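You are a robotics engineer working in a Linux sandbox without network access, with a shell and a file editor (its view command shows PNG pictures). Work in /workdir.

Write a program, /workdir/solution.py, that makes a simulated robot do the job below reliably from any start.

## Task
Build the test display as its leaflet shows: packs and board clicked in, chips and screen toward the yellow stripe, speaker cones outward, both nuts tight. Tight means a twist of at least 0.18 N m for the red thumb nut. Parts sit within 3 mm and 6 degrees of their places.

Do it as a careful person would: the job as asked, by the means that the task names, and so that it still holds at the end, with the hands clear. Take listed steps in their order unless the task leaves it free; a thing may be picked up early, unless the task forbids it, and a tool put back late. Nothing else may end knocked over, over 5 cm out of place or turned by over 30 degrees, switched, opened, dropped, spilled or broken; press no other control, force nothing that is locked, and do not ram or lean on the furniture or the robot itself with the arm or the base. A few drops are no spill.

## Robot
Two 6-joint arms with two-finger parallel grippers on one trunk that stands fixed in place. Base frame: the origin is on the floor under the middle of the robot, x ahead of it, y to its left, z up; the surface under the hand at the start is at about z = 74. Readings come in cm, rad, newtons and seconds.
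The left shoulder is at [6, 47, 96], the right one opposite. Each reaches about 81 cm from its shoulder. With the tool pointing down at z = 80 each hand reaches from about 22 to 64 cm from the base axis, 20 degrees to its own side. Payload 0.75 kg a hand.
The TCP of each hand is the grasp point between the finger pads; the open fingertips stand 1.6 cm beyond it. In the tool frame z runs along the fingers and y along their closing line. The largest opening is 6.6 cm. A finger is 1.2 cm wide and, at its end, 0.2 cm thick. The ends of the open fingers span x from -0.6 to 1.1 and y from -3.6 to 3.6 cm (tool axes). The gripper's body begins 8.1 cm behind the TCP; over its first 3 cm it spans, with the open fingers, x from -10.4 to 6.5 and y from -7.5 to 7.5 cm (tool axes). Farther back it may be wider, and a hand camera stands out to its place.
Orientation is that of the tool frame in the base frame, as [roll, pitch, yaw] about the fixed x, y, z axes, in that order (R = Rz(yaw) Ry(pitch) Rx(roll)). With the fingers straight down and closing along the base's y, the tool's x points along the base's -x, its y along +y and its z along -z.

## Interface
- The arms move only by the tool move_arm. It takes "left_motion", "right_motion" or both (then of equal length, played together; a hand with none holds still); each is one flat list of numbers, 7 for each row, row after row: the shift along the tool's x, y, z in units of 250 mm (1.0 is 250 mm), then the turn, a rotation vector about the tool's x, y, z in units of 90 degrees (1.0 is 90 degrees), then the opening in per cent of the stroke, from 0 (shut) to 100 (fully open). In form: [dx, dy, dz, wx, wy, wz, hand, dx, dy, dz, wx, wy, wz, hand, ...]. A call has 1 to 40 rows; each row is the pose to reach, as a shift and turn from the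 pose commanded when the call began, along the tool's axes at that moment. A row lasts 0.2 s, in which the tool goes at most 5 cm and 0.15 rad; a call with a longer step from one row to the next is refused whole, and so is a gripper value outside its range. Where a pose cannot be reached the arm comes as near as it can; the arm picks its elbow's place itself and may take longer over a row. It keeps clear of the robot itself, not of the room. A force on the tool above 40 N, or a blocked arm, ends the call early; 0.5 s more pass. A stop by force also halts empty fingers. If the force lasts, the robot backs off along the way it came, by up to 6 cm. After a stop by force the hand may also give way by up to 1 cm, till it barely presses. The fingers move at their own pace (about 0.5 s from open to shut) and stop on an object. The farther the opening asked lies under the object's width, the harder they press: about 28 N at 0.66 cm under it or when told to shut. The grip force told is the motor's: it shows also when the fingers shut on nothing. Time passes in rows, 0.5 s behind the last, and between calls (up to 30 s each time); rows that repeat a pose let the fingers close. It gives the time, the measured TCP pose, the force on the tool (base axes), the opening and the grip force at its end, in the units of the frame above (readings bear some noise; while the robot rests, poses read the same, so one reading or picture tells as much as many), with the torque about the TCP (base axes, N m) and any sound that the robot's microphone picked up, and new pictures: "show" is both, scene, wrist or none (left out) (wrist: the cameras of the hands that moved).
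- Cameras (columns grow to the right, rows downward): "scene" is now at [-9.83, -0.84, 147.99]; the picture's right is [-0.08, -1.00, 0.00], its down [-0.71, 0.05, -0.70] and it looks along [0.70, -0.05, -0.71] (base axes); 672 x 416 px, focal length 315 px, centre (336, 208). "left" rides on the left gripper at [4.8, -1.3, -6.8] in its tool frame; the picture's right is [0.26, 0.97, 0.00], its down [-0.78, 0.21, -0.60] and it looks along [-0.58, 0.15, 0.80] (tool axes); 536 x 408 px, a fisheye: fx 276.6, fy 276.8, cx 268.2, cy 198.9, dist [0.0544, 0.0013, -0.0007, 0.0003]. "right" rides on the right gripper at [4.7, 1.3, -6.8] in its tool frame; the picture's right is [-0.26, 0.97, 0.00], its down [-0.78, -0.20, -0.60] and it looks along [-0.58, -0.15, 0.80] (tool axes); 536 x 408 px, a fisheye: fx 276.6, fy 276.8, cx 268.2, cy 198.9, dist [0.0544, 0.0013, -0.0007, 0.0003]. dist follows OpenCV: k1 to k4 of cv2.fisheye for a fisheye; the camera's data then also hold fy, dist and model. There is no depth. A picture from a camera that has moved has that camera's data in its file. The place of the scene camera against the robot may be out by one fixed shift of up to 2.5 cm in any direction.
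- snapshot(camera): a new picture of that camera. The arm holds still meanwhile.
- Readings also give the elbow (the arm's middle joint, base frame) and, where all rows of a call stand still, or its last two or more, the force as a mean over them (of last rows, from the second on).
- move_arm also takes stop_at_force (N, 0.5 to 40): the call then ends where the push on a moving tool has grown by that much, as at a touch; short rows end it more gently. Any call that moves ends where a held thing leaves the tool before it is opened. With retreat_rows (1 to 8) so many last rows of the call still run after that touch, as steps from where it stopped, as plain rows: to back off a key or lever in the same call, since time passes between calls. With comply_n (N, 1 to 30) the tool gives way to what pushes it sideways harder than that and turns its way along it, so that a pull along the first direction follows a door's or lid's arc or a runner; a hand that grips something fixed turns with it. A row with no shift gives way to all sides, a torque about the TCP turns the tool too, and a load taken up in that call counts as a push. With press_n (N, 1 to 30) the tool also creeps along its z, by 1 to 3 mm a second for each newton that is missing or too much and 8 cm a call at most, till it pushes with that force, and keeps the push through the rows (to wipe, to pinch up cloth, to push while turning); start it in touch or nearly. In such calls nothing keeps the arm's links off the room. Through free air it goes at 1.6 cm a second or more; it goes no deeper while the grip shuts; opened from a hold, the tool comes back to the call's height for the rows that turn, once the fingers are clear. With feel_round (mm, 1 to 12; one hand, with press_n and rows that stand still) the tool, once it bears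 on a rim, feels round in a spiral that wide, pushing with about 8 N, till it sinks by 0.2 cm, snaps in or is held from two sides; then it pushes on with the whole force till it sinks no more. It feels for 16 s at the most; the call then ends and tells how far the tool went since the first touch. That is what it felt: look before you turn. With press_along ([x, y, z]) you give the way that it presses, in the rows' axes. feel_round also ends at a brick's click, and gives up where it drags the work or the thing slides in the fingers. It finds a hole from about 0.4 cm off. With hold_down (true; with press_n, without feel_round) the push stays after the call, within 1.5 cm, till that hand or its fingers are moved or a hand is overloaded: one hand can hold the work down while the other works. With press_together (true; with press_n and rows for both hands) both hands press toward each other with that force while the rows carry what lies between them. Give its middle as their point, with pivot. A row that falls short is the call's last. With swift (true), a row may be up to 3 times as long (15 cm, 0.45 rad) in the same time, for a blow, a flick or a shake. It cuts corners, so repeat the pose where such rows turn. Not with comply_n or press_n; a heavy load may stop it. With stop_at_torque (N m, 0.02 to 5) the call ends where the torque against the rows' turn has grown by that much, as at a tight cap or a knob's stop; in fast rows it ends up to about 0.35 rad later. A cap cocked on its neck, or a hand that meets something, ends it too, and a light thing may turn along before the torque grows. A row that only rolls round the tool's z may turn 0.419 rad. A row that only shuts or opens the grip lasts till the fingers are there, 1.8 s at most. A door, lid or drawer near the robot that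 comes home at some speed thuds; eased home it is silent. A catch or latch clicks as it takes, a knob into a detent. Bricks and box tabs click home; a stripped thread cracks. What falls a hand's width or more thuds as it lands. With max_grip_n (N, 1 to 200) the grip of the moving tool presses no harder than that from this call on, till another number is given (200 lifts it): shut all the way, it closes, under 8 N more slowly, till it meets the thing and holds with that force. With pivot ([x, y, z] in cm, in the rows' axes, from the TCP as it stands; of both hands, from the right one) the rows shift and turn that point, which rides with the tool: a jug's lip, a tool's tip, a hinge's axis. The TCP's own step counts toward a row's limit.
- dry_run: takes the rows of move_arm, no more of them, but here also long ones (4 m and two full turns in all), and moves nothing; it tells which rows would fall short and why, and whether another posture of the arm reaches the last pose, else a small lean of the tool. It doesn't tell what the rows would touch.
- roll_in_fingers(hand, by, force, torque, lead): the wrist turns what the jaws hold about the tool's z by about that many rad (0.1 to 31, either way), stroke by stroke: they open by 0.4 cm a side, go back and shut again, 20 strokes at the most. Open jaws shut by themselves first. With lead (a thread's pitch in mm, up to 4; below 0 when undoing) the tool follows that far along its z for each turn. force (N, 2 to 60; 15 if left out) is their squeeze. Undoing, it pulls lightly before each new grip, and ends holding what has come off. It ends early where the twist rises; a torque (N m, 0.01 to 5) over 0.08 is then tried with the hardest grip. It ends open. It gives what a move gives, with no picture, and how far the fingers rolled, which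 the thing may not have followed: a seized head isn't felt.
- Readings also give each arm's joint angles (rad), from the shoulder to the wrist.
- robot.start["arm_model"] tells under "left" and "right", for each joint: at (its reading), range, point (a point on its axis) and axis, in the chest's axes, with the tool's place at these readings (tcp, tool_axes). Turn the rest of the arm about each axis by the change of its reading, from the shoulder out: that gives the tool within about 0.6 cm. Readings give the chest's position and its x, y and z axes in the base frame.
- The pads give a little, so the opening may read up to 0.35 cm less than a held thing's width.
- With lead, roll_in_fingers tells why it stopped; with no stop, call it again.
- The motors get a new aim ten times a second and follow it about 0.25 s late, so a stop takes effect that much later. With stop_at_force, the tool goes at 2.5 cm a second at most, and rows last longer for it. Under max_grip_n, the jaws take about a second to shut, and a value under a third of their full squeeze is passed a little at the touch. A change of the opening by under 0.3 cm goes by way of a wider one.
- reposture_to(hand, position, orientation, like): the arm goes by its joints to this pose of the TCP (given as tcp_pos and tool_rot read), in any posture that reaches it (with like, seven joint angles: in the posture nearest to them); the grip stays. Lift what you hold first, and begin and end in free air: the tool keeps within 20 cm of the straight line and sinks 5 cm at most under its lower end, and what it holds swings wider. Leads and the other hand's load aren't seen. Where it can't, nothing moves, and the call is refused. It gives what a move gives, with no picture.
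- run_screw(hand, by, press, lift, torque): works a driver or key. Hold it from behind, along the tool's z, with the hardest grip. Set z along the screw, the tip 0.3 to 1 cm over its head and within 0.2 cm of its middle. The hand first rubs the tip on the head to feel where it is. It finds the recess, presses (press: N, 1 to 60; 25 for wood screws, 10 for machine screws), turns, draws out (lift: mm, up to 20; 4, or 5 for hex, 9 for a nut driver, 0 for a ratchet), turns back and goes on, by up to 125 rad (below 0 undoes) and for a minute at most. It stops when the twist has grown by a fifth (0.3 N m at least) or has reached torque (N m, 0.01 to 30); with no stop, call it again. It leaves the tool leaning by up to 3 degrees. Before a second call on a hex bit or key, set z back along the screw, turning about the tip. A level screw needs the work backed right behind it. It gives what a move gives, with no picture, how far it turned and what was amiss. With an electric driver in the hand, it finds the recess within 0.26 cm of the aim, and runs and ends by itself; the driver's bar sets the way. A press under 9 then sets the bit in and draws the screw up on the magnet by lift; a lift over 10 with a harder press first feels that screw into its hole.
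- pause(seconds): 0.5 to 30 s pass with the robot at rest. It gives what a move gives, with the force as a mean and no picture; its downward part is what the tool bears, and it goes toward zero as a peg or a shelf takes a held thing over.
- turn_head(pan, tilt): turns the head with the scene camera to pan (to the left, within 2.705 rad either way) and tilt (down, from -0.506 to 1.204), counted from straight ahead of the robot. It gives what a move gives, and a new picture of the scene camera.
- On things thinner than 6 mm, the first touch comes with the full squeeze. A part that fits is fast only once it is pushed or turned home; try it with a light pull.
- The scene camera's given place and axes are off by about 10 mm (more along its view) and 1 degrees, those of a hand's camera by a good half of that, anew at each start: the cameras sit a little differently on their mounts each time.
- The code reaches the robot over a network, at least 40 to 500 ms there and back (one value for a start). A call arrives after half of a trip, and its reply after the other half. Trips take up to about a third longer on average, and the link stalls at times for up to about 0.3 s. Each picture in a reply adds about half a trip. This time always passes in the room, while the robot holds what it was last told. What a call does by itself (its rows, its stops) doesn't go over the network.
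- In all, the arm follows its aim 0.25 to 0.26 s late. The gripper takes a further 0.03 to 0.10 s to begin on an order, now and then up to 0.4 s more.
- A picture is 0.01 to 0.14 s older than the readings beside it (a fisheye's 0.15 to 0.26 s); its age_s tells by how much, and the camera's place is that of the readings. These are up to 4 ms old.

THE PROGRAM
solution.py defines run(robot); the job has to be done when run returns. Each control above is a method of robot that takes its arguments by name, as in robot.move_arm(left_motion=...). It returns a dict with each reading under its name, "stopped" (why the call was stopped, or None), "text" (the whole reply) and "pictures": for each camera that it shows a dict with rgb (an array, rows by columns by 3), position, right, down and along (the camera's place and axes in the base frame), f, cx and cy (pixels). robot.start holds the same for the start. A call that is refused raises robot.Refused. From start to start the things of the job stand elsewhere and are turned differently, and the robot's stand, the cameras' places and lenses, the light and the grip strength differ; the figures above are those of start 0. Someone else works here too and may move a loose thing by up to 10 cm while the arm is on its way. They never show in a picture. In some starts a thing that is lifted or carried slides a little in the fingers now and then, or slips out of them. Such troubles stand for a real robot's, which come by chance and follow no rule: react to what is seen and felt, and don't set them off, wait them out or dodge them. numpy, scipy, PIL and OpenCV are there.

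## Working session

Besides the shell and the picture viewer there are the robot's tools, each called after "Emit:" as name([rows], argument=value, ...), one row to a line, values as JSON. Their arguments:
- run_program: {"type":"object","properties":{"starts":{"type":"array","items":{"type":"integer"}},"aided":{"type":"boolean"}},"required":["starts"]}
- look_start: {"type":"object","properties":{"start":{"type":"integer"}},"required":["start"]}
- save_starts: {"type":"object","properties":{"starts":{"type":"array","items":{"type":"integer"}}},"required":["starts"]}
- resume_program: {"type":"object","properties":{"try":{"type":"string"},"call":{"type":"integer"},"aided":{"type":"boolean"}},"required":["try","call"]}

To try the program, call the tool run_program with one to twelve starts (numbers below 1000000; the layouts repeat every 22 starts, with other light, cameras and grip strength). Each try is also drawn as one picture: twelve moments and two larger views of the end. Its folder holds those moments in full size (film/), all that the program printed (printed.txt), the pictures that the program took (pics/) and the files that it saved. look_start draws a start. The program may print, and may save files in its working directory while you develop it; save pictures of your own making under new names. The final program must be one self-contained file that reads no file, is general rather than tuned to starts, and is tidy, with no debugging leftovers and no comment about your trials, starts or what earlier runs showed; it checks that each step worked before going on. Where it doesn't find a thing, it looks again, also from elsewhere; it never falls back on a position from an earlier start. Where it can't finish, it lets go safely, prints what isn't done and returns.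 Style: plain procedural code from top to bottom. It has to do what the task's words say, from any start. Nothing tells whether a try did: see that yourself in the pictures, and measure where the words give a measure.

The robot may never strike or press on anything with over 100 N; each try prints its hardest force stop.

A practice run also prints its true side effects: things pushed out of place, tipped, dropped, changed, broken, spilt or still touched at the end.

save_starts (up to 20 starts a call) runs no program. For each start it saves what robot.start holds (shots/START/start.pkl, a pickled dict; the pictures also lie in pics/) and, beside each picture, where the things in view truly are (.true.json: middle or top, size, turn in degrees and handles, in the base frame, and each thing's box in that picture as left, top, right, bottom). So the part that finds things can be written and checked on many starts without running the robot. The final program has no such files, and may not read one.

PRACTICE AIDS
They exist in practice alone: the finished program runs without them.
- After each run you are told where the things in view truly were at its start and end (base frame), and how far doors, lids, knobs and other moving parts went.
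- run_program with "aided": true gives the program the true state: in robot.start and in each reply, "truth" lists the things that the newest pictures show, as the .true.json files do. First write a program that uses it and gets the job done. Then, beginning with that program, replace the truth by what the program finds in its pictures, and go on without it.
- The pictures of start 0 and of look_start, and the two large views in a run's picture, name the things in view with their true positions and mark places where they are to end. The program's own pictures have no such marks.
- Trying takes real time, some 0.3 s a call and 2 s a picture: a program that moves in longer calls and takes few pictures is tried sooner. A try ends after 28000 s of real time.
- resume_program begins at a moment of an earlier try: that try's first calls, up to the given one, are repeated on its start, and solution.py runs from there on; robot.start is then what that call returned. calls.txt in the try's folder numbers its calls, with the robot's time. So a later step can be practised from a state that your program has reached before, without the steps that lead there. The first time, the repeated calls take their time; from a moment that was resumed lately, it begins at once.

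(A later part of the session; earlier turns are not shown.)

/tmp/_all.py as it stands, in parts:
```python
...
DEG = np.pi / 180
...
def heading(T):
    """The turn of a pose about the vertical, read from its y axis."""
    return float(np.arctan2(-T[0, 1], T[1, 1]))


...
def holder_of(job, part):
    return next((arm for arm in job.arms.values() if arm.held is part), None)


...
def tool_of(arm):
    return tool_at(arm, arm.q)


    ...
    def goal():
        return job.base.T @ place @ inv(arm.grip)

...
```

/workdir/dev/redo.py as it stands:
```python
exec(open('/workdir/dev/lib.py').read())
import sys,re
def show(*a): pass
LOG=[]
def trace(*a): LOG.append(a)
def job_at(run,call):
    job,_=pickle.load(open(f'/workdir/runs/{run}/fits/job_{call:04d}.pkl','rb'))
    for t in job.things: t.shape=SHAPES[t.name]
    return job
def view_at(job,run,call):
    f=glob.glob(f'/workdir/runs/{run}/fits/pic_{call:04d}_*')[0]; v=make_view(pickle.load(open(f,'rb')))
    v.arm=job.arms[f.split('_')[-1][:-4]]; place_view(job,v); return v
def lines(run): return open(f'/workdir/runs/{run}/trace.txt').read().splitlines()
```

Emit:
run_program(starts=[46,50,51,52,53,54,55,56,59,62,70])

```text
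start 46: the program ran to its end; ended at 1508 s after 631 calls; force stops 0; side effects: none; picture: runs/020_start46/film.png
truly, at the start (base frame, cm): screen panel middle [30.6, 19.4, 78.6], turned -92.0 degrees; back wall middle [51.6, 18.8, 78.6], turned -92.0 degrees; display lid middle [56.5, 0.5, 76.7], turned -78.0 degrees; slotted post middle [53.1, -15.2, 78.8], turned -85.0 degrees; slotted post middle [53.8, -22.1, 78.8], turned -85.0 degrees; slotted post middle [58.6, -14.7, 78.8], turned -85.0 degrees; slotted post middle [59.3, -21.6, 78.8], turned -85.0 degrees; speaker plate middle [45.1, 23.1, 78.6], turned -92.0 degrees; speaker plate middle [44.9, 14.9, 78.6], turned -92.0 degrees; driver board middle [37.4, 19.2, 77.9], turned -92.0 degrees; battery pack middle [45.6, -15.8, 77.9], turned -85.0 degrees; red thumb nut middle [39.0, -15.3, 75.3], turned 102.0 degrees; battery pack middle [46.3, -23.0, 77.9], turned -85.0 degrees; red thumb nut middle [39.3, -23.5, 75.3], turned 95.0 degrees; panel rack middle [41.1, 19.1, 74.8], turned -92.0 degrees; display base middle [40.5, 0.5, 79.8], turned -90.0 degrees
truly, at the end (base frame, cm): screen panel middle [37.4, 0.6, 79.8], turned -90.0 degrees; back wall middle [43.5, 0.5, 79.8], turned -90.0 degrees; display lid middle [40.4, 0.6, 85.0], turned -90.0 degrees; slotted post middle [43.4, -6.3, 79.5], turned 0.0 degrees; slotted post middle [43.5, 7.3, 79.5], turned -91.0 degrees; slotted post middle [37.5, 7.4, 79.5], turned 0.0 degrees; slotted post middle [37.4, -6.3, 79.5], turned 1.0 degrees; speaker plate middle [40.5, 7.0, 79.8], turned 179.0 degrees; red thumb nut middle [37.5, 7.3, 84.9], turned 156.0 degrees; red thumb nut middle [43.4, -6.3, 84.9], turned 96.0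 degrees; clean filter middle [36.0, 39.7, 77.1], turned 90.0 degrees; filter hood middle [43.5, 54.2, 84.0], turned 90.0 degrees; clogged filter middle [43.5, 54.2, 82.9], turned 90.0 degrees; panel rack middle [40.8, 19.3, 74.8], turned -91.0 degrees; fume extractor middle [43.5, 54.2, 81.8], turned -90.0 degrees; red scrap tray middle [50.5, 39.2, 75.8], turned -90.0 degrees
The display is built.
631 1508

start 50: the program ran to its end; ended at 1530 s after 706 calls; force stops 0; side effects: none; picture: runs/020_start50/film.png
truly, at the start (base frame, cm): screen panel middle [29.7, 28.2, 78.6], turned -91.0 degrees; back wall middle [50.7, 28.0, 78.6], turned -91.0 degrees; display lid middle [54.4, 5.3, 76.7], turned -70.0 degrees; slotted post middle [54.5, -11.2, 78.8], turned -89.0 degrees; slotted post middle [54.6, -18.2, 78.8], turned -89.0 degrees; slotted post middle [60.0, -11.2, 78.8], turned -89.0 degrees; slotted post middle [60.1, -18.2, 78.8], turned -89.0 degrees; speaker plate middle [44.1, 32.2, 78.6], turned -91.0 degrees; speaker plate middle [44.0, 24.0, 78.6], turned -91.0 degrees; driver board middle [36.4, 28.1, 77.9], turned -91.0 degrees; battery pack middle [50.8, -13.7, 77.9], turned -101.0 degrees; red thumb nut middle [40.0, -11.4, 75.3], turned 91.0 degrees; battery pack middle [47.1, -18.4, 77.9], turned -89.0 degrees; red thumb nut middle [42.5, -17.0, 75.3], turned -167.0 degrees; display base middle [40.5, 5.5, 79.8], turned -90.0 degrees; panel rack middle [40.2, 28.1, 74.8], turned -91.0 degrees
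truly, at the end (base frame, cm): screen panel middle [37.6, 5.4, 79.8], turned -90.0 degrees; display lid middle [40.5, 5.4, 85.0], turned -91.0 degrees; slotted post middle [37.6, 12.3, 79.5], turned -90.0 degrees; slotted post middle [43.6, 12.3, 79.5], turned -90.0 degrees; slotted post middle [37.5, -1.4, 79.5], turned 0.0 degrees; slotted post middle [43.5, -1.4, 79.5], turned -1.0 degrees; speaker plate middle [40.6, 11.9, 79.8], turned 180.0 degrees; red thumb nut middle [37.6, 12.3, 84.9], turned 101.0 degrees; red thumb nut middle [43.5, -1.4, 84.9], turned 127.0 degrees; clean filter middle [36.0, 44.7, 77.1], turned 90.0 degrees; panel rack middle [40.0, 28.1, 74.8], turned -91.0 degrees; filter hood middle [43.5, 59.2, 84.0], turned 90.0 degrees; red scrap tray middle [50.5, 44.2, 75.8], turned -90.0 degrees; fume extractor middle [43.5, 59.2, 81.8], turned -90.0 degrees
The display is built.
706 1530

start 51: the program ran to its end; ended at 1772 s after 719 calls; force stops 0; side effects: none; picture: runs/020_start51/film.png
truly, at the start (base frame, cm): screen panel middle [33.0, 20.6, 78.6], turned -85.0 degrees; back wall middle [53.9, 22.4, 78.6], turned -85.0 degrees; display lid middle [53.9, -1.7, 76.7], turned -101.0 degrees; slotted post middle [44.3, -16.1, 78.8], turned -86.0 degrees; slotted post middle [44.8, -23.1, 78.8], turned -86.0 degrees; slotted post middle [49.8, -15.7, 78.8], turned -86.0 degrees; slotted post middle [50.3, -22.7, 78.8], turned -86.0 degrees; speaker plate middle [47.0, 25.9, 78.6], turned -85.0 degrees; speaker plate middle [47.7, 17.7, 78.6], turned -85.0 degrees; driver board middle [39.7, 21.2, 77.9], turned -85.0 degrees; battery pack middle [40.5, -21.6, 77.9], turned -87.0 degrees; red thumb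 nut middle [29.2, -19.5, 75.3], turned 7.0 degrees; battery pack middle [32.1, -24.9, 75.6], turned 128.0 degrees; red thumb nut middle [34.4, -16.2, 75.4], turned 161.0 degrees; display base middle [40.5, 0.5, 79.8], turned -90.0 degrees; post board middle [39.5, -20.0, 75.2], turned -86.0 degrees
truly, at the end (base frame, cm): screen panel middle [37.5, 0.5, 79.8], turned -91.0 degrees; display lid middle [40.4, 0.4, 85.0], turned -91.0 degrees; slotted post middle [37.4, -6.3, 79.5], turned -1.0 degrees; slotted post middle [37.6, 7.3, 79.5], turned -91.0 degrees; slotted post middle [43.6, 7.2, 79.5], turned -91.0 degrees; speaker plate middle [40.6, 6.9, 79.8], turned 179.0 degrees; red thumb nut middle [37.6, 7.3, 84.9], turned 92.0 degrees; red thumb nut middle [43.3, -6.4, 84.9], turned -114.0 degrees; clean filter middle [36.0, 39.7, 77.1], turned 90.0 degrees; clogged filter middle [43.5, 54.2, 82.9], turned 90.0 degrees; post board middle [39.4, -20.1, 75.2], turned -86.0 degrees; fume extractor middle [43.5, 54.2, 81.8], turned -90.0 degrees; panel rack middle [43.4, 21.6, 74.8], turned -85.0 degrees; red scrap tray middle [50.5, 39.2, 75.8], turned -90.0 degrees
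The display is built.
719 1772

start 52: the program ran to its end; ended at 1699 s after 627 calls; force stops 0; side effects: none; picture: runs/020_start52/film.png
truly, at the start (base frame, cm): screen panel middle [30.6, 19.0, 78.6], turned -90.0 degrees; back wall middle [51.6, 18.9, 78.6], turned -90.0 degrees; display lid middle [53.2, 0.1, 76.7], turned -77.0 degrees; slotted post middle [53.2, -15.1, 78.8], turned -91.0 degrees; slotted post middle [53.0, -22.1, 78.8], turned -91.0 degrees; slotted post middle [58.7, -15.3, 78.8], turned -91.0 degrees; slotted post middle [58.5, -22.3, 78.8], turned -91.0 degrees; speaker plate middle [45.0, 23.0, 78.6], turned -90.0 degrees; speaker plate middle [45.0, 14.8, 78.6], turned -90.0 degrees; driver board middle [37.4, 19.0, 77.9], turned -90.0 degrees; battery pack middle [48.8, -13.5, 77.9], turned 69.0 degrees; red thumb nut middle [46.8, -19.0, 75.6], turned -60.0 degrees; battery pack middle [42.4, -16.1, 77.9], turned -89.0 degrees; red thumb nut middle [38.5, -21.8, 75.3], turned 89.0 degrees; panel rack middle [41.1, 18.9, 74.8], turned -90.0 degrees; display base middle [40.5, 0.5, 79.8], turned -90.0 degrees
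truly, at the end (base frame, cm): screen panel middle [37.5, 0.4, 79.8], turned -91.0 degrees; display lid middle [40.5, 0.5, 85.0], turned -91.0 degrees; slotted post middle [43.6, 7.2, 79.5], turned -90.0 degrees; slotted post middle [37.5, 7.3, 79.5], turned 0.0 degrees; slotted post middle [37.4, -6.3, 79.5], turned -1.0 degrees; red thumb nut middle [37.5, 7.3, 84.9], turned -168.0 degrees; red thumb nut middle [43.4, -6.4, 84.9], turned -163.0 degrees; clean filter middle [36.0, 39.7, 77.1], turned 90.0 degrees; hood nut middle [43.5, 54.2, 88.9], turned -90.0 degrees; filter hood middle [43.5, 54.2, 84.0], turned 90.0 degrees; clogged filter middle [43.5, 54.2, 82.9], turned 90.0 degrees; fume extractor middle [43.5, 54.2, 81.8], turned -90.0 degrees; panel rack middle [40.9, 19.1, 74.8], turned -90.0 degrees; red scrap tray middle [50.5, 39.2, 75.8], turned -90.0 degrees; post board middle [47.8, -18.7, 75.2], turned -92.0 degrees
The display is built.
627 1698

start 53: the program ran to its end; ended at 1397 s after 615 calls; force stops 0; side effects: none; picture: runs/020_start53/film.png
truly, at the start (base frame, cm): screen panel middle [32.2, 17.7, 78.6], turned -89.0 degrees; back wall middle [53.2, 18.0, 78.6], turned -89.0 degrees; display lid middle [50.8, -4.0, 76.7], turned -78.0 degrees; slotted post middle [43.9, -20.5, 78.8], turned -95.0 degrees; slotted post middle [43.3, -27.5, 78.8], turned -95.0 degrees; slotted post middle [49.4, -21.0, 78.8], turned -95.0 degrees; slotted post middle [48.8, -28.0, 78.8], turned -95.0 degrees; speaker plate middle [46.5, 22.0, 78.6], turned -89.0 degrees; speaker plate middle [46.6, 13.8, 78.6], turned -89.0 degrees; driver board middle [38.9, 17.8, 77.9], turned -89.0 degrees; battery pack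 middle [39.4, -19.2, 77.9], turned 72.0 degrees; red thumb nut middle [29.1, -21.5, 75.3], turned 102.0 degrees; battery pack middle [32.0, -17.4, 77.9], turned 166.0 degrees; red thumb nut middle [28.8, -26.3, 75.3], turned 85.0 degrees; post board middle [38.6, -23.6, 75.2], turned -95.0 degrees; display base middle [35.5, -4.5, 79.8], turned -90.0 degrees
truly, at the end (base frame, cm): screen panel middle [32.5, -4.5, 79.8], turned -91.0 degrees; display lid middle [35.5, -4.5, 85.0], turned -91.0 degrees; slotted post middle [32.5, 2.3, 79.5], turned 0.0 degrees; slotted post middle [32.4, -11.3, 79.5], turned -1.0 degrees; slotted post middle [38.5, 2.2, 79.5], turned -91.0 degrees; speaker plate middle [35.5, 1.9, 79.8], turned 180.0 degrees; red thumb nut middle [32.5, 2.3, 84.9], turned -80.0 degrees; red thumb nut middle [38.4, -11.4, 84.9], turned 18.0 degrees; filter hood middle [38.5, 49.2, 84.0], turned 90.0 degrees; clean filter middle [31.0, 34.7, 77.1], turned 90.0 degrees; clogged filter middle [38.5, 49.2, 82.9], turned 90.0 degrees; fume extractor middle [38.5, 49.2, 81.8], turned -90.0 degrees; post board middle [38.4, -23.7, 75.2], turned -95.0 degrees; red scrap tray middle [45.5, 34.2, 75.8], turned -90.0 degrees; panel rack middle [42.6, 17.9, 74.8], turned -89.0 degrees; display base middle [35.5, -4.5, 79.8], turned -91.0 degrees
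The display is built.
615 1397

start 54: the program ran to its end; ended at 1759 s after 692 calls; force stops 1, the hardest at 40 N; side effects: none; picture: runs/020_start54/film.png
truly, at the start (base frame, cm): screen panel middle [38.4, 16.4, 78.6], turned -86.0 degrees; back wall middle [59.3, 17.8, 78.6], turned -86.0 degrees; display lid middle [59.2, -5.2, 76.7], turned -85.0 degrees; slotted post middle [56.0, -20.2, 78.8], turned -95.0 degrees; slotted post middle [55.5, -27.2, 78.8], turned -95.0 degrees; slotted post middle [61.5, -20.7, 78.8], turned -95.0 degrees; slotted post middle [61.0, -27.6, 78.8], turned -95.0 degrees; speaker plate middle [52.4, 21.4, 78.6], turned -86.0 degrees; speaker plate middle [53.0, 13.3, 78.6], turned -86.0 degrees; driver board middle [45.1, 16.8, 77.9], turned -86.0 degrees; battery pack middle [40.4, -27.5, 77.9], turned 137.0 degrees; red thumb nut middle [43.9, -18.8, 75.3], turned 157.0 degrees; battery pack middle [48.0, -26.7, 77.9], turned -95.0 degrees; red thumb nut middle [52.0, -24.7, 75.3], turned -5.0 degrees; display base middle [45.5, -4.5, 79.8], turned -90.0 degrees; post board middle [50.8, -23.3, 75.2], turned -95.0 degrees
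truly, at the end (base frame, cm): screen panel middle [42.0, -4.1, 79.8], turned -92.0 degrees; display lid middle [44.9, -4.2, 85.0], turned -92.0 degrees; slotted post middle [42.2, 2.7, 79.5], turned -2.0 degrees; slotted post middle [41.8, -10.9, 79.5], turned -1.0 degrees; slotted post middle [48.2, 2.5, 79.5], turned -2.0 degrees; slotted post middle [47.8, -11.1, 79.5], turned -1.0 degrees; speaker plate middle [45.2, 2.3, 79.8], turned 178.0 degrees; speaker plate middle [44.8, -10.6, 79.8], turned -2.0 degrees; red thumb nut middle [42.2, 2.7, 84.9], turned -111.0 degrees; red thumb nut middle [47.8, -11.1, 84.9], turned -128.0 degrees; hood nut middle [48.5, 49.2, 88.9], turned -90.0 degrees; clean filter middle [41.0, 34.7, 77.1], turned 90.0 degrees; filter hood middle [48.5, 49.2, 84.0], turned 90.0 degrees; clogged filter middle [48.5, 49.2, 82.9], turned 90.0 degrees; fume extractor middle [48.5, 49.2, 81.8], turned -90.0 degrees; post board middle [50.5, -23.4, 75.2], turned -95.0 degrees
lid: the right arm was stopped: stopped in row 3 (right hand): the force on the tool passed its limit at 40 N (the readings are from after the stop); the commanded pose is now the measured one
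The display is built.
692 1759

start 55: the program ran to its end; ended at 1428 s after 589 calls; force stops 0; side effects: none; picture: runs/020_start55/film.png
truly, at the start (base frame, cm): screen panel middle [30.9, 18.0, 78.6], turned -95.0 degrees; back wall middle [51.8, 16.3, 78.6], turned -95.0 degrees; display lid middle [51.9, -6.5, 76.7], turned -82.0 degrees; slotted post middle [49.5, -20.2, 78.8], turned -89.0 degrees; slotted post middle [49.7, -27.2, 78.8], turned -89.0 degrees; slotted post middle [55.0, -20.1, 78.8], turned -89.0 degrees; slotted post middle [55.1, -27.1, 78.8], turned -89.0 degrees; speaker plate middle [45.6, 20.9, 78.6], turned -95.0 degrees; speaker plate middle [44.9, 12.7, 78.6], turned -95.0 degrees; driver board middle [37.6, 17.5, 77.9], turned -95.0 degrees; battery pack middle [42.0, -20.3, 77.9], turned -89.0 degrees; red thumb nut middle [32.8, -22.0, 75.3], turned -15.0 degrees; battery pack middle [42.2, -27.5, 77.9], turned -89.0 degrees; red thumb nut middle [37.8, -29.4, 75.3], turned 109.0 degrees; display base middle [35.5, -4.5, 79.8], turned -90.0 degrees; panel rack middle [41.4, 17.1, 74.8], turned -95.0 degrees
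truly, at the end (base frame, cm): screen panel middle [32.5, -4.6, 79.8], turned -90.0 degrees; back wall middle [38.5, -4.5, 79.8], turned -90.0 degrees; display lid middle [35.6, -4.5, 85.0], turned -90.0 degrees; slotted post middle [32.6, 2.3, 79.5], turned 0.0 degrees; slotted post middle [38.5, -11.3, 79.5], turned 0.0 degrees; slotted post middle [38.6, 2.3, 79.5], turned 0.0 degrees; slotted post middle [32.5, -11.3, 79.5], turned 180.0 degrees; speaker plate middle [35.5, 1.9, 79.8], turned 180.0 degrees; speaker plate middle [35.5, -11.0, 79.8], turned 0.0 degrees; red thumb nut middle [32.5, 2.3, 84.9], turned -148.0 degrees; red thumb nut middle [38.5, -11.3, 84.9], turned 134.0 degrees; filter hood middle [38.5, 49.2, 84.0], turned 90.0 degrees; clean filter middle [31.0, 34.7, 77.1], turned 90.0 degrees; clogged filter middle [38.5, 49.2, 82.9], turned 90.0 degrees; fume extractor middle [38.5, 49.2, 81.8], turned -90.0 degrees; red scrap tray middle [45.5, 34.2, 75.8], turned -90.0 degrees
The display is built.
589 1428

start 56: the program ran to its end; ended at 1497 s after 614 calls; force stops 0; side effects: none; picture: runs/020_start56/film.png
truly, at the start (base frame, cm): screen panel middle [29.7, 23.9, 78.6], turned -90.0 degrees; back wall middle [50.7, 23.8, 78.6], turned -90.0 degrees; display lid middle [51.1, 4.9, 76.7], turned -91.0 degrees; slotted post middle [46.3, -16.3, 78.8], turned -95.0 degrees; slotted post middle [45.7, -23.3, 78.8], turned -95.0 degrees; slotted post middle [51.8, -16.8, 78.8], turned -95.0 degrees; slotted post middle [51.2, -23.8, 78.8], turned -95.0 degrees; speaker plate middle [44.0, 27.9, 78.6], turned -90.0 degrees; speaker plate middle [44.0, 19.7, 78.6], turned -90.0 degrees; driver board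 middle [36.4, 23.8, 77.9], turned -90.0 degrees; battery pack middle [38.8, -15.6, 77.9], turned -95.0 degrees; red thumb nut middle [31.9, -15.1, 75.3], turned 85.0 degrees; battery pack middle [31.5, -19.1, 75.6], turned 92.0 degrees; red thumb nut middle [29.4, -26.0, 75.1], turned 50.0 degrees; post board middle [41.0, -19.4, 75.2], turned -95.0 degrees; display base middle [35.5, 0.5, 79.8], turned -90.0 degrees
truly, at the end (base frame, cm): screen panel middle [32.5, 0.4, 79.8], turned -90.0 degrees; display lid middle [35.5, 0.4, 85.0], turned -90.0 degrees; slotted post middle [32.5, 7.3, 79.5], turned -90.0 degrees; slotted post middle [32.5, -6.3, 79.5], turned 0.0 degrees; slotted post middle [38.5, 7.3, 79.5], turned -90.0 degrees; speaker plate middle [35.5, 6.9, 79.8], turned 180.0 degrees; speaker plate middle [35.5, -6.0, 79.8], turned 0.0 degrees; red thumb nut middle [38.4, -6.4, 84.9], turned 110.0 degrees; red thumb nut middle [32.5, 7.3, 84.9], turned 131.0 degrees; hood nut middle [38.5, 54.2, 88.9], turned -90.0 degrees; clean filter middle [31.0, 39.7, 77.1], turned 90.0 degrees; filter hood middle [38.5, 54.2, 84.0], turned 90.0 degrees; clogged filter middle [38.5, 54.2, 82.9], turned 90.0 degrees; panel rack middle [40.0, 23.9, 74.8], turned -90.0 degrees; fume extractor middle [38.5, 54.2, 81.8], turned -90.0 degrees; red scrap tray middle [45.5, 39.2, 75.8], turned -90.0 degrees
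The display is built.
614 1497

start 59: the program ran to its end; ended at 1834 s after 662 calls; force stops 0; side effects: none; picture: runs/020_start59/film.png
truly, at the start (base frame, cm): screen panel middle [29.7, 22.1, 78.6], turned -93.0 degrees; back wall middle [50.7, 21.2, 78.6], turned -93.0 degrees; display lid middle [53.7, -0.5, 76.7], turned -85.0 degrees; slotted post middle [45.5, -16.9, 78.8], turned -88.0 degrees; slotted post middle [45.7, -23.9, 78.8], turned -88.0 degrees; slotted post middle [51.0, -16.8, 78.8], turned -89.0 degrees; slotted post middle [51.1, -23.8, 78.8], turned -89.0 degrees; speaker plate middle [44.2, 25.6, 78.6], turned -93.0 degrees; speaker plate middle [43.9, 17.4, 78.6], turned -93.0 degrees; driver board middle [36.4, 21.8, 77.9], turned -93.0 degrees; battery pack middle [43.3, -19.7, 75.6], turned 36.0 degrees; red thumb nut middle [31.0, -17.1, 75.3], turned 91.0 degrees; battery pack middle [38.1, -24.1, 77.9], turned -89.0 degrees; red thumb nut middle [31.1, -24.1, 75.3], turned 91.0 degrees; post board middle [40.6, -20.5, 75.2], turned -89.0 degrees; display base middle [40.5, 0.5, 79.8], turned -90.0 degrees
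truly, at the end (base frame, cm): screen panel middle [37.4, 0.4, 79.8], turned -91.0 degrees; display lid middle [40.5, 0.4, 85.0], turned -91.0 degrees; slotted post middle [43.5, 7.2, 79.5], turned -91.0 degrees; slotted post middle [37.4, -6.3, 79.5], turned 0.0 degrees; slotted post middle [37.5, 7.3, 79.5], turned -91.0 degrees; red thumb nut middle [43.4, -6.4, 84.9], turned -44.0 degrees; red thumb nut middle [37.5, 7.3, 84.9], turned 26.0 degrees; clean filter middle [36.0, 39.7, 77.1], turned 90.0 degrees; filter hood middle [43.5, 54.2, 84.0], turned 90.0 degrees; clogged filter middle [43.5, 54.2, 82.9], turned 90.0 degrees; panel rack middle [40.2, 21.7, 74.8], turned -93.0 degrees; post board middle [40.4, -20.6, 75.2], turned -90.0 degrees; fume extractor middle [43.5, 54.2, 81.8], turned -90.0 degrees; red scrap tray middle [50.5, 39.2, 75.8], turned -90.0 degrees
The display is built.
662 1834

start 62: the program ran to its end; ended at 1688 s after 687 calls; force stops 0; side effects: none; picture: runs/020_start62/film.png
truly, at the start (base frame, cm): screen panel middle [29.1, 5.4, 78.6], turned -89.0 degrees; back wall middle [50.1, 5.9, 78.6], turned -89.0 degrees; display lid middle [47.1, -15.2, 76.7], turned -93.0 degrees; slotted post middle [42.4, -30.0, 78.8], turned -95.0 degrees; slotted post middle [41.8, -37.0, 78.8], turned -95.0 degrees; slotted post middle [47.9, -30.5, 78.8], turned -95.0 degrees; slotted post middle [47.3, -37.4, 78.8], turned -95.0 degrees; speaker plate middle [43.4, 9.9, 78.6], turned -89.0 degrees; speaker plate middle [43.6, 1.7, 78.6], turned -89.0 degrees; driver board middle [35.9, 5.6, 77.9], turned -89.0 degrees; battery pack middle [30.0, -32.9, 76.4], turned -46.0 degrees; red thumb nut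 middle [28.0, -28.7, 75.3], turned 85.0 degrees; battery pack middle [31.5, -36.9, 77.9], turned -99.0 degrees; red thumb nut middle [27.2, -35.8, 75.4], turned 85.0 degrees; display base middle [35.5, -14.5, 79.8], turned -90.0 degrees; panel rack middle [39.6, 5.7, 74.8], turned -89.0 degrees
truly, at the end (base frame, cm): screen panel middle [32.4, -14.5, 79.8], turned -90.0 degrees; back wall middle [38.4, -14.5, 79.8], turned -90.0 degrees; display lid middle [35.4, -14.6, 85.0], turned -90.0 degrees; slotted post middle [32.4, -21.4, 79.5], turned -91.0 degrees; slotted post middle [38.4, -21.4, 79.5], turned 1.0 degrees; slotted post middle [32.4, -7.8, 79.5], turned 0.0 degrees; slotted post middle [38.4, -7.7, 79.5], turned 0.0 degrees; speaker plate middle [35.4, -8.1, 79.8], turned -180.0 degrees; speaker plate middle [35.5, -21.0, 79.8], turned 0.0 degrees; red thumb nut middle [38.4, -21.4, 84.9], turned 122.0 degrees; red thumb nut middle [32.4, -7.8, 84.9], turned -128.0 degrees; hood nut middle [38.5, 39.2, 88.9], turned -90.0 degrees; filter hood middle [38.5, 39.2, 84.0], turned 90.0 degrees; clogged filter middle [38.5, 39.2, 82.9], turned 90.0 degrees; clean filter middle [31.0, 24.7, 77.1], turned 90.0 degrees; fume extractor middle [38.5, 39.2, 81.8], turned -90.0 degrees
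back right nut: the nut is not where it was
The display is built.
687 1688

start 70: the program ran to its end; ended at 2082 s after 893 calls; force stops 0; side effects: none; picture: runs/020_start70/film.png
truly, at the start (base frame, cm): screen panel middle [39.5, 24.8, 78.6], turned -82.0 degrees; back wall middle [60.3, 27.7, 78.6], turned -82.0 degrees; display lid middle [59.9, 6.0, 76.7], turned -93.0 degrees; slotted post middle [50.6, -9.4, 78.8], turned -83.0 degrees; slotted post middle [51.5, -16.4, 78.8], turned -83.0 degrees; slotted post middle [56.0, -8.7, 78.8], turned -83.0 degrees; slotted post middle [57.0, -15.7, 78.8], turned -83.0 degrees; speaker plate middle [53.2, 30.9, 78.6], turned -82.0 degrees; speaker plate middle [54.3, 22.8, 78.6], turned -82.0 degrees; driver board middle [46.2, 25.8, 77.9], turned -82.0 degrees; battery pack middle [43.1, -10.3, 77.9], turned -83.0 degrees; red thumb nut middle [36.2, -11.3, 75.3], turned 97.0 degrees; battery pack middle [47.3, -12.2, 77.9], turned 107.0 degrees; red thumb nut middle [35.3, -16.9, 75.3], turned -124.0 degrees; post board middle [46.1, -13.6, 75.2], turned -83.0 degrees; display base middle [45.5, 5.5, 79.8], turned -90.0 degrees
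truly, at the end (base frame, cm): screen panel middle [42.5, 5.4, 79.8], turned -90.0 degrees; display lid middle [45.4, 5.6, 85.0], turned -90.0 degrees; slotted post middle [42.5, 12.3, 79.5], turned 0.0 degrees; slotted post middle [48.5, 12.3, 79.5], turned -90.0 degrees; slotted post middle [42.5, -1.3, 79.5], turned 0.0 degrees; speaker plate middle [45.5, 11.9, 79.8], turned -180.0 degrees; red thumb nut middle [42.5, 12.3, 84.9], turned 32.0 degrees; red thumb nut middle [48.5, -1.3, 84.9], turned -41.0 degrees; clean filter middle [41.0, 44.7, 77.1], turned 90.0 degrees; filter hood middle [48.5, 59.2, 84.0], turned 90.0 degrees; panel rack middle [49.7, 26.4, 74.8], turned -82.0 degrees; fume extractor middle [48.5, 59.2, 81.8], turned -90.0 degrees; post board middle [46.0, -13.8, 75.2], turned -82.0 degrees; red scrap tray middle [55.5, 44.2, 75.8], turned -90.0 degrees
post: the post does not stand
post: the post does not stand
front left post: the post does not stand
The display is built.
893 2082
```

```bash
cd /workdir; cat tr.sh; grep -n "TROUBLE" runs/020_start54/trace.txt runs/020_start70/trace.txt runs/020_start62/trace.txt; N=$(grep TROUBLE runs/020_start54/trace.txt | awk '{print $1}'); awk -v a=$((N-25)) -v b=$((N+25)) '$1>=a && $1<=b' runs/020_start54/trace.txt | cut -c1-190
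```

```text
#!/bin/bash
# tr.sh RUN [from] [to]
awk -v a=${2:-0} -v b=${3:-99999} '$1>=a && $1<=b' runs/$1/trace.txt | grep -v -E " settle | measure .*\] $| mount | pressed | spots | scene " | cut -c1-${W:-170}
runs/020_start54/trace.txt:501:439 998s TROUBLE the right arm was stopped: stopped in row 3 (right hand): the force on the tool passed its limit at 40 N (the readings are from after the stop); the commanded pose is now the measured one
runs/020_start70/trace.txt:361:333 740s TROUBLE the post does not stand
runs/020_start70/trace.txt:371:346 775s TROUBLE the post does not stand
runs/020_start70/trace.txt:389:362 805s TROUBLE the post does not stand
runs/020_start62/trace.txt:597:555 1292s TROUBLE the nut is not where it was
414 946s settle 0 [-1.54 -0.60 0.26] [-0.26 0.45 -0.10]
416 946s measure base right 0.71 670 [0.99 0.70 1.14 0.08 -0.07 -0.05] 
416 946s measure base left 0.56 559 [1.18 0.48 1.18 -0.04 -0.24 -0.17] 
416 946s measure screen right 0.61 164 [-1.34 -1.35 1.34 -0.63 0.53 -0.23] 
416 946s hover 0 [0.11 -0.70 -0.98] grip [-1.15 -0.16 -0.51 0.13 -0.61 -0.03]
416 946s settle 0 [-0.27 0.73 0.92] [0.34 0.19 -0.10]
416 946s hovering [-2.06 -2.23 4.08] [-2.30 -9.20 0.12] 0.46
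417 950s touched [-2.09 -2.72 -0.77] [-2.20 -9.25 -0.02] 0.46
418 952s drawn [2.15 -0.84 -6.94] [-1.81 -8.39 0.07] 0.46
419 956s upright [2.32 -0.79 -7.45] [-0.06 0.18 0.10] 0.46
420 959s sunk [1.71 -0.73 -13.9] [-0.05 0.31 -0.17] 0.46
421 961s slid [-0.82 -0.76 38.6] [-0.09 0.21 -0.02] 0.46
422 964s slid [-0.66 -0.65 10.3] [-0.30 0.15 -0.05] 0.46
423 966s slid [0.21 -0.21 1.82] [-0.33 0.04 0.20] 0.46
423 966s ATTEMPT screen 0 True
426 970s measure base right 0.77 548 [-0.14 -0.60 -0.15 0.01 0.04 -0.01] 
426 970s measure screen right 0.81 101 [-0.35 -0.34 -0.28 -0.34 0.56 -0.17] 
427 970s measure base left 0.54 1155 [-0.49 1.33 0.56 0.06 0.25 0.04] 
427 970s measure screen left 0.74 117 [-0.12 -0.42 0.21 -0.03 0.09 0.16] 
427 970s RELEASED True [-0.04 -0.14 -0.02 -0.21 0.49 0.16] base [45.5 -4.00] 0.23
428 974s CHECKPOINT screen real 1357 cpu 52 rss ['192956']
428 974s plan lid 20.37 [('right', 35, 1.3, 7.4, 0)]
428 974s MOVE lid lid right 35 True
431 985s measure lid right 0.68 358 [1.29 2.11 -0.81 0.30 -0.47 0.30] 
433 988s measure lid right 0.70 370 [0.01 0.25 -0.77 0.18 -0.72 -0.02] 
434 991s settle 0 [0.34 0.67 1.43] [-0.10 -0.01 -0.22]
435 992s settle 0 [-7.39 -4.13 -16.5] [-1.14 1.24 -0.03]
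436 994s settle 1 [-7.23 -4.42 -16.4] [-1.20 2.14 0.07]
437 995s settle 2 [-6.22 -3.72 -16.5] [-1.12 2.02 0.01]
438 997s settle 3 [-5.43 -3.39 -16.7] [-1.03 1.63 0.10]
439 998s STOPPED stopped in row 3 (right hand): the force on the tool passed its limit at 40 N (the readings are from after the stop); the commanded pose is now the measured one
439 998s TROUBLE the right arm was stopped: stopped in row 3 (right hand): the force on the tool passed its limit at 40 N (the readings are from after the stop); the commanded pose is now th
441 1004s FIND AGAIN lid
449 1022s loose lid 0.98 442.59 [60.8 -4.63 75.9] 6.52 7.41
451 1027s measure lid right 0.59 306 [-5.66 -2.61 7.79 -2.03 5.91 -1.44] 
453 1031s measure lid right 0.72 186 [-1.01 -2.39 2.44 -0.68 0.32 -0.11] 
453 1031s plan lid 17.34 [('right', 50, 1.3, 7.4, 0)]
453 1031s MOVE lid lid right 50 True
455 1034s measure lid right 0.62 299 [-0.05 0.03 0.19 0.06 -0.42 0.02] 
457 1039s measure lid right 0.66 366 [0.60 0.84 -0.48 0.19 -0.08 0.12] 
458 1041s settle 0 [0.98 0.55 0.52] [0.20 -0.14 0.11]
459 1043s settle 0 [-0.52 -1.52 0.23] [0.04 -0.05 -0.01]
460 1044s settle 1 [-0.89 -1.70 -1.00] [-0.54 -0.48 0.04]
461 1046s settle 2 [0.03 1.51 0.07] [-0.51 -1.29 0.07]
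462 1047s settle 3 [1.95 1.01 3.07] [-0.04 -0.68 -0.33]
463 1049s settle 4 [0.18 -0.26 -0.36] [-0.12 0.18 0.20]
464 1050s gripped 1.34 [1.67 -0.57 -0.13 -0.14 0.29 -0.14]
```

View /workdir/runs/020_start54/film.png

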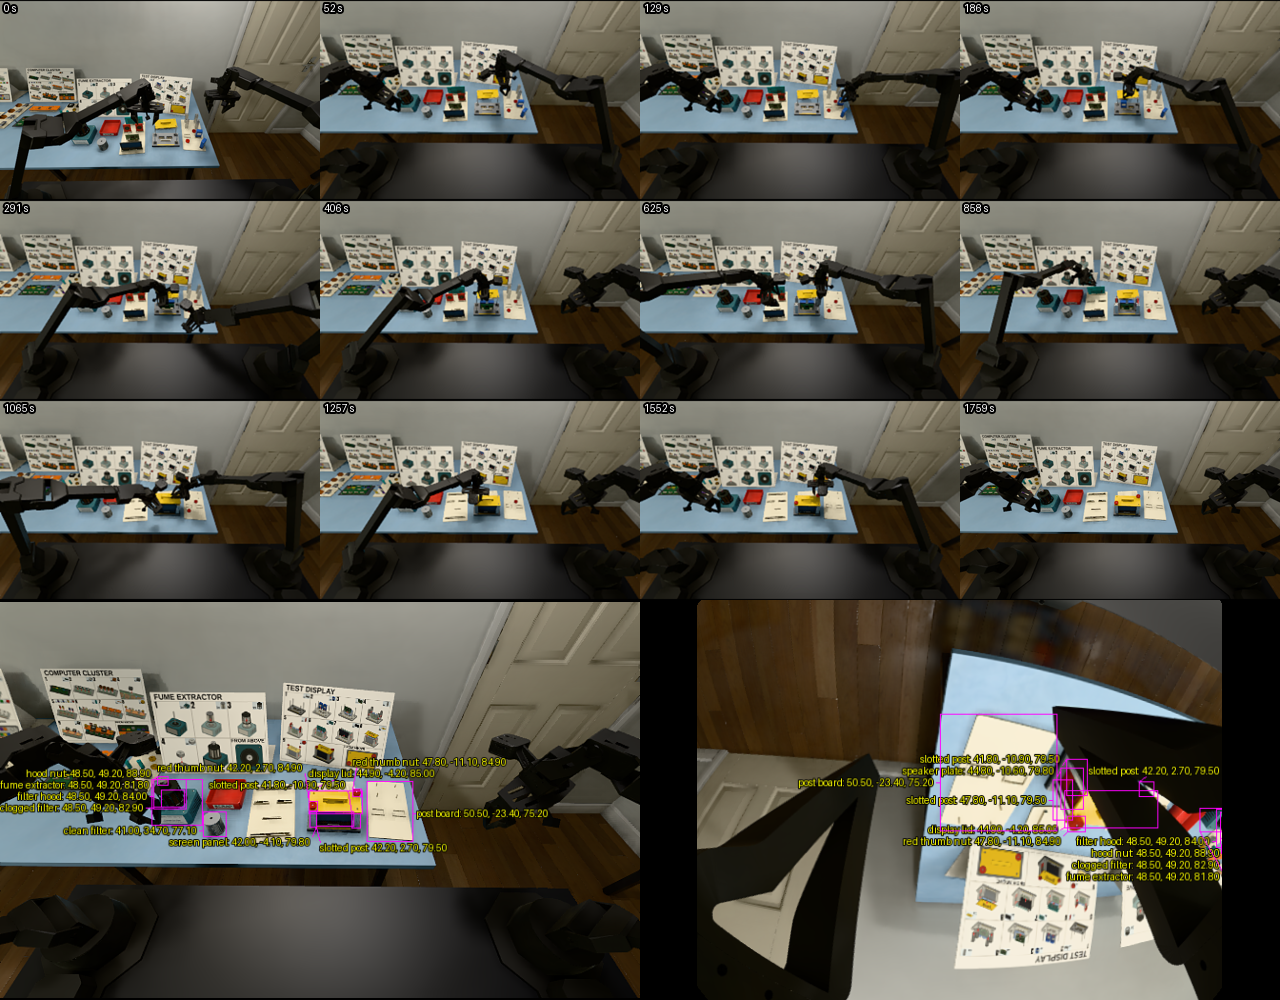

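```bash
cd /workdir; awk '$1>=433 && $1<=441' runs/020_start54/log.txt | cut -c1-260; ls runs/020_start54/fits | awk -F_ '$2+0>=430 && $2+0<=458' | tr '\n' ' '; cat fv.py | head -30; W=200 ./tr.sh 020_start70 300 420
```

```text
job_0431.pkl job_0433.pkl job_0443.pkl job_0445.pkl job_0447.pkl job_0449.pkl job_0451.pkl job_0453.pkl job_0455.pkl job_0457.pkl pic_0431_right.pkl pic_0433_right.pkl pic_0443_right.pkl pic_0445_right.pkl pic_0447_right.pkl pic_0449_right.pkl pic_0451_right.pkl pic_0453_right.pkl pic_0455_right.pkl pic_0457_right.pkl #!/usr/bin/env python3
"""fv.py RUN cols scale crop(0|px) sel...   sel = call number or glob on the fit's name; -n no marks"""
import sys,glob,pickle,cv2,numpy as np,os
args=[a for a in sys.argv[1:] if a!='-n']; marks='-n' not in sys.argv
run,cols,scale,crop=args[0],int(args[1]),float(args[2]),int(args[3]); ims=[]
for sel in args[4:]:
    if ':' in sel: run,sel=sel.split(':')
    d0=sorted(glob.glob(f'/workdir/runs/{run}*'))[0] if not os.path.isdir(f'/workdir/runs/{run}') else f'/workdir/runs/{run}'
    if sel[0]=='p': files=sorted(glob.glob(f'{d0}/fits/pic_{int(sel[1:]):04d}_*'))
    else:
        n,_,k=sel.partition('_'); files=sorted(glob.glob(f'{d0}/fits/{int(n):04d}_*{k}*.pkl' if n.isdigit() else f'{d0}/fits/[0-9]*{sel}*.pkl'))
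        if n.isdigit(): files=files[-1:]
    for f in files:
        d=pickle.load(open(f,'rb')); p=d if 'rgb' in d else pickle.load(open(d['pic'],'rb'))
        im=cv2.resize((255*(p['rgb']/255)**.75).astype(np.uint8)[...,::-1],None,fx=scale,fy=scale,interpolation=cv2.INTER_CUBIC if scale>=1 else cv2.INTER_AREA)
        if marks:
            for px,q in zip(d.get('px',[]),d.get('q',[])): cv2.circle(im,tuple(int(x) for x in np.rint(((px+.5)*scale-.5)*16)),int(16*.4*min(scale,2.2)),(0,255,0) if q>.4 else (255,0,255),-1,cv2.LINE_AA,4)
        if crop: im=cv2.getRectSubPix(im,(crop,crop),tuple(float(round(x*scale)) for x in d.get('centre',(268,150))))
        if p.get('dist') is not None: im=cv2.rotate(im,cv2.ROTATE_180)
        l=os.path.basename(d0)[4:].replace('start','s')+' '+os.path.basename(f)[:-4]+(' %.2f %d'%(d['score'],d['count']) if 'score' in d else '')
        cv2.putText(im,l,(4,14),0,.45,(0,0,0),3); cv2.putText(im,l,(4,14),0,.45,(0,255,255),1); ims.append(im)
h=max(i.shape[0] for i in ims); w=max(i.shape[1] for i in ims)
ims=[cv2.copyMakeBorder(i,0,h-i.shape[0],0,w-i.shape[1],0) for i in ims]
while len(ims)%cols: ims.append(ims[0]*0)
cv2.imwrite('/workdir/v/m.png',np.vstack([np.hstack(ims[i:i+cols]) for i in range(0,len(ims),cols)])); print(len(ims),'tiles')
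301 665s hover 0 [-0.65 1.91 -0.22] grip [-0.07 -0.02 0.04 0.02 -0.21 0.00]
302 667s hovering [-0.02 0.46 5.05] [0.25 0.15 -0.17]
303 670s sunk [1.31 -0.05 -6.66] [-0.07 0.01 0.28]
304 672s slid [3.78 -1.62 79.2] [1.04 -0.21 -0.38] 1.91
305 675s slid [1.01 -1.16 56.1] [0.51 -0.08 -0.51] 1.91
306 679s slid [-0.45 -0.69 30.7] [-0.00 -0.04 -0.24] 1.91
307 682s slid [-0.87 -0.34 2.71] [-0.16 -0.02 0.17] 1.91
308 686s slid [-0.85 -0.34 0.50] [-0.06 -0.00 -0.35] 1.91
308 686s ATTEMPT post 0 True
312 690s RELEASED True [0.19 -0.32 -0.12 -0.31 0.34 -0.83] base [45.6 5.27] -0.10
313 695s CHECKPOINT back right post real 1010 cpu 50 rss ['193240']
313 695s plan post 8.32 [('right', 14, 2.0, 0.0, 0.0), ('left', 0, 2.0, 0.0, 0)]
313 695s plan post 8.35 [('right', 14, 2.0, 0.0, 0.0), ('left', 0, 2.0, 0.0, 0)]
313 695s MOVE front left post post right 14 False
320 709s gripped 1.91 [0.88 0.45 0.54 -0.07 -0.05 -0.23]
321 711s lifted 1.95
328 725s hover 0 [3.64 -0.84 3.03] grip [-0.70 0.02 0.44 -0.02 -0.06 -0.00]
331 731s set down [10.4 1.58 17.0] [1.94 -1.16 0.17]
333 740s TROUBLE the post does not stand
342 760s hover 0 [0.76 0.58 2.04] grip [1.30 0.01 -1.26 -0.01 1.08 0.00]
344 765s set down [7.63 0.70 16.7] [1.60 -1.05 0.03]
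346 775s TROUBLE the post does not stand
356 796s hover 0 [-2.37 0.53 2.66] grip [3.67 0.04 -2.01 -0.03 3.59 0.00]
360 800s hover 1 [1.39 0.78 1.96] grip [0.24 0.03 -0.01 -0.03 0.33 0.00]
362 805s set down [10.7 1.92 16.6] [1.96 -1.32 0.05]
362 805s TROUBLE the post does not stand
369 824s hover 0 [-3.50 -0.16 2.48] grip [5.19 0.01 -2.50 -0.01 4.81 0.01]
372 827s hover 1 [-0.68 0.39 2.43] grip [0.58 0.01 -0.57 -0.01 0.65 0.02]
374 832s set down [10.9 0.71 16.5] [1.56 -1.79 0.01]
376 836s FIND AGAIN post
379 843s plan post 8.12 [('right', 7, 2.0, 0.0, 0.0), ('left', 0, 2.0, 0.0, 0)]
379 843s plan post 8.35 [('right', 14, 2.0, 0.0, 0.0), ('left', 0, 2.0, 0.0, 0)]
379 843s MOVE front left post post right 7 False
387 858s gripped 1.91 [-0.26 -0.02 -0.87 -0.06 -0.11 0.30]
388 860s lifted 1.91
393 871s hover 0 [1.48 -0.37 -3.02] grip [-2.02 -0.03 1.29 0.03 -1.48 0.01]
396 877s set down [-2.57 0.37 -1.95] [-0.27 0.26 -0.08]
400 881s RELEASED True [-1.54 -0.91 -1.46 -0.23 0.15 -0.69] base [45.5 5.34] 0.01
401 887s plan post 4.05 [('left', 0, 2.0, 0.0, 0)]
401 887s plan post 8.43 [('right', 14, 2.0, 0.0, 0.0), ('left', 0, 2.0, 0.0, 0)]
401 887s MOVE front left post post left 0 True
409 907s gripped 1.95 [-0.70 0.35 -0.27 -0.04 -0.25 -0.31]
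410 909s lifted 1.95
415 919s hover 0 [-0.81 -0.94 0.90] grip [-0.52 0.01 1.43 -0.01 0.13 -0.00]
416 921s hovering [-0.76 0.03 4.34] [-0.29 0.35 -0.11]
417 924s sunk [-0.43 0.23 -6.29] [0.14 0.84 0.20]
418 926s slid [-0.07 0.39 68.7] [0.30 0.12 -0.09] 1.91
419 929s slid [0.09 0.10 41.7] [0.26 -0.01 -0.12] 1.91
420 931s slid [0.35 -0.21 15.0] [0.27 -0.16 -0.16] 1.91
```

```bash
cd /workdir; head -c 600 runs/020_start54/log.txt; echo; grep -n -E "^(43[3-9]|440) " runs/020_start54/calls.txt | cut -c1-200; python3 - <<'E'
exec(open('/workdir/dev/redo.py').read())
run='020_start70'
for n in (328,342,393):
    job=job_at(run,n)
    print(n,'base',job.base.T[:3,3].round(1),'tray',job.tray.T[:3,3].round(1),heading(job.tray.T)/DEG)
    for t in job.things:
        if t.name in('post','nut'): print('  ',t.name,t.T[:3,3].round(1), 'held' if holder_of(job,t) else '')
    print('  goal',(job.base.T@job.move.goal.place)[:3,3].round(1), 'tool', tool_of(job.arms['right'])[:3].round(2), 'left', tool_of(job.arms['left'])[:3,3].round(1), job.arms['right'].q.round(2))
E
python3 fv.py -n 020_start70 2 1.2 0 p327 p328 p341 p342
```

```text
#1 move_arm {} rows=[17]
clock: 4.1
left_tcp_pos: [24.14, 35.82, 103.91]
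left_tool_rot: [3.136, 0.173, 2.704]
left_ft_force: [4.8, -4.3, 4.3]
left_torque: [0.15, 0.21, 0.02]
left_gripper_width: 6.6
left_grip_force: 0.1
left_joint angles: [0.579, -0.602, 0.0, 2.19, -0.03, 1.386, 0.143]
left_elbow: [-4.08, 53.58, 124.09]
right_tcp_pos: [40.0, -28.39, 105.77]
right_tool_rot: [-3.133, -0.013, -3.14]
right_ft_force: [0.4, 0.6, 0.9]
right_torque: [0.03, 0.15, 0.02]
right_gripper_width: 6.6
right_grip_force: 0.0
right_joint angles: [0.501, 0.105, 0.0, 1.449, -0.002, 1.604, 0.499]
right_elbow: [13.9, 
433:433 988.7 s snapshot
434:434 990.8 s move_arm
435:435 992.4 s move_arm
436:436 993.8 s move_arm
437:437 995.2 s move_arm
438:438 996.6 s move_arm
439:439 998.3 s move_arm
440:440 1000.5 s move_arm
328 base [45.6  5.3 74. ] tray [ 46.1 -13.7  74. ] 7.632754634419285
   post [37.   1.7 75.9] held
   post [48.6 12.1 75.2] 
   post [48.6 -1.5 75.2] 
   post [ 57.  -15.8  74.6] 
   nut [ 36.3 -11.4  74.6] 
   nut [ 35.4 -16.9  74.6] 
  goal [36.7  1.5 74. ] tool [[-0.74 -0.64  0.19 36.99]
 [-0.62  0.77  0.16  1.74]
 [-0.25 -0.   -0.97 83.25]] left [34.9 21.8 91.9] [ 1.05  0.77  1.17 -0.12  0.95  0.32]
342 base [45.5  5.3 74. ] tray [ 46.1 -13.7  74. ] 7.632754634419285
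   post [36.8  1.8 75.7] held
   post [48.5 12.1 75.2] 
   post [48.5 -1.5 75.2] 
   post [ 57.  -15.8  74.6] 
   nut [ 36.3 -11.4  74.6] 
   nut [ 35.4 -16.9  74.6] 
  goal [36.7  1.5 74. ] tool [[-0.74 -0.65  0.19 36.82]
 [-0.63  0.76  0.16  1.79]
 [-0.25 -0.   -0.97 83.07]] left [35.  21.4 92.1] [ 1.05  0.77  1.18 -0.11  0.95  0.31]
393 base [45.5  5.3 74. ] tray [ 46.1 -13.7  74. ] 7.632754634419285
   post [34.9  1.5 75.4] held
   post [48.5 12.1 75.2] 
   post [48.5 -1.5 75.2] 
   post [ 57.  -15.8  74.6] 
   nut [ 36.3 -11.4  74.6] 
   nut [ 35.4 -16.9  74.6] 
  goal [34.9  1.5 74. ] tool [[-0.76 -0.64  0.09 35.04]
 [-0.64  0.77  0.07  1.64]
 [-0.12 -0.   -0.99 82.57]] left [33.6 21.8 91.9] [ 1.06  0.82  1.07 -0.06  1.13  0.29]
4 tiles
```

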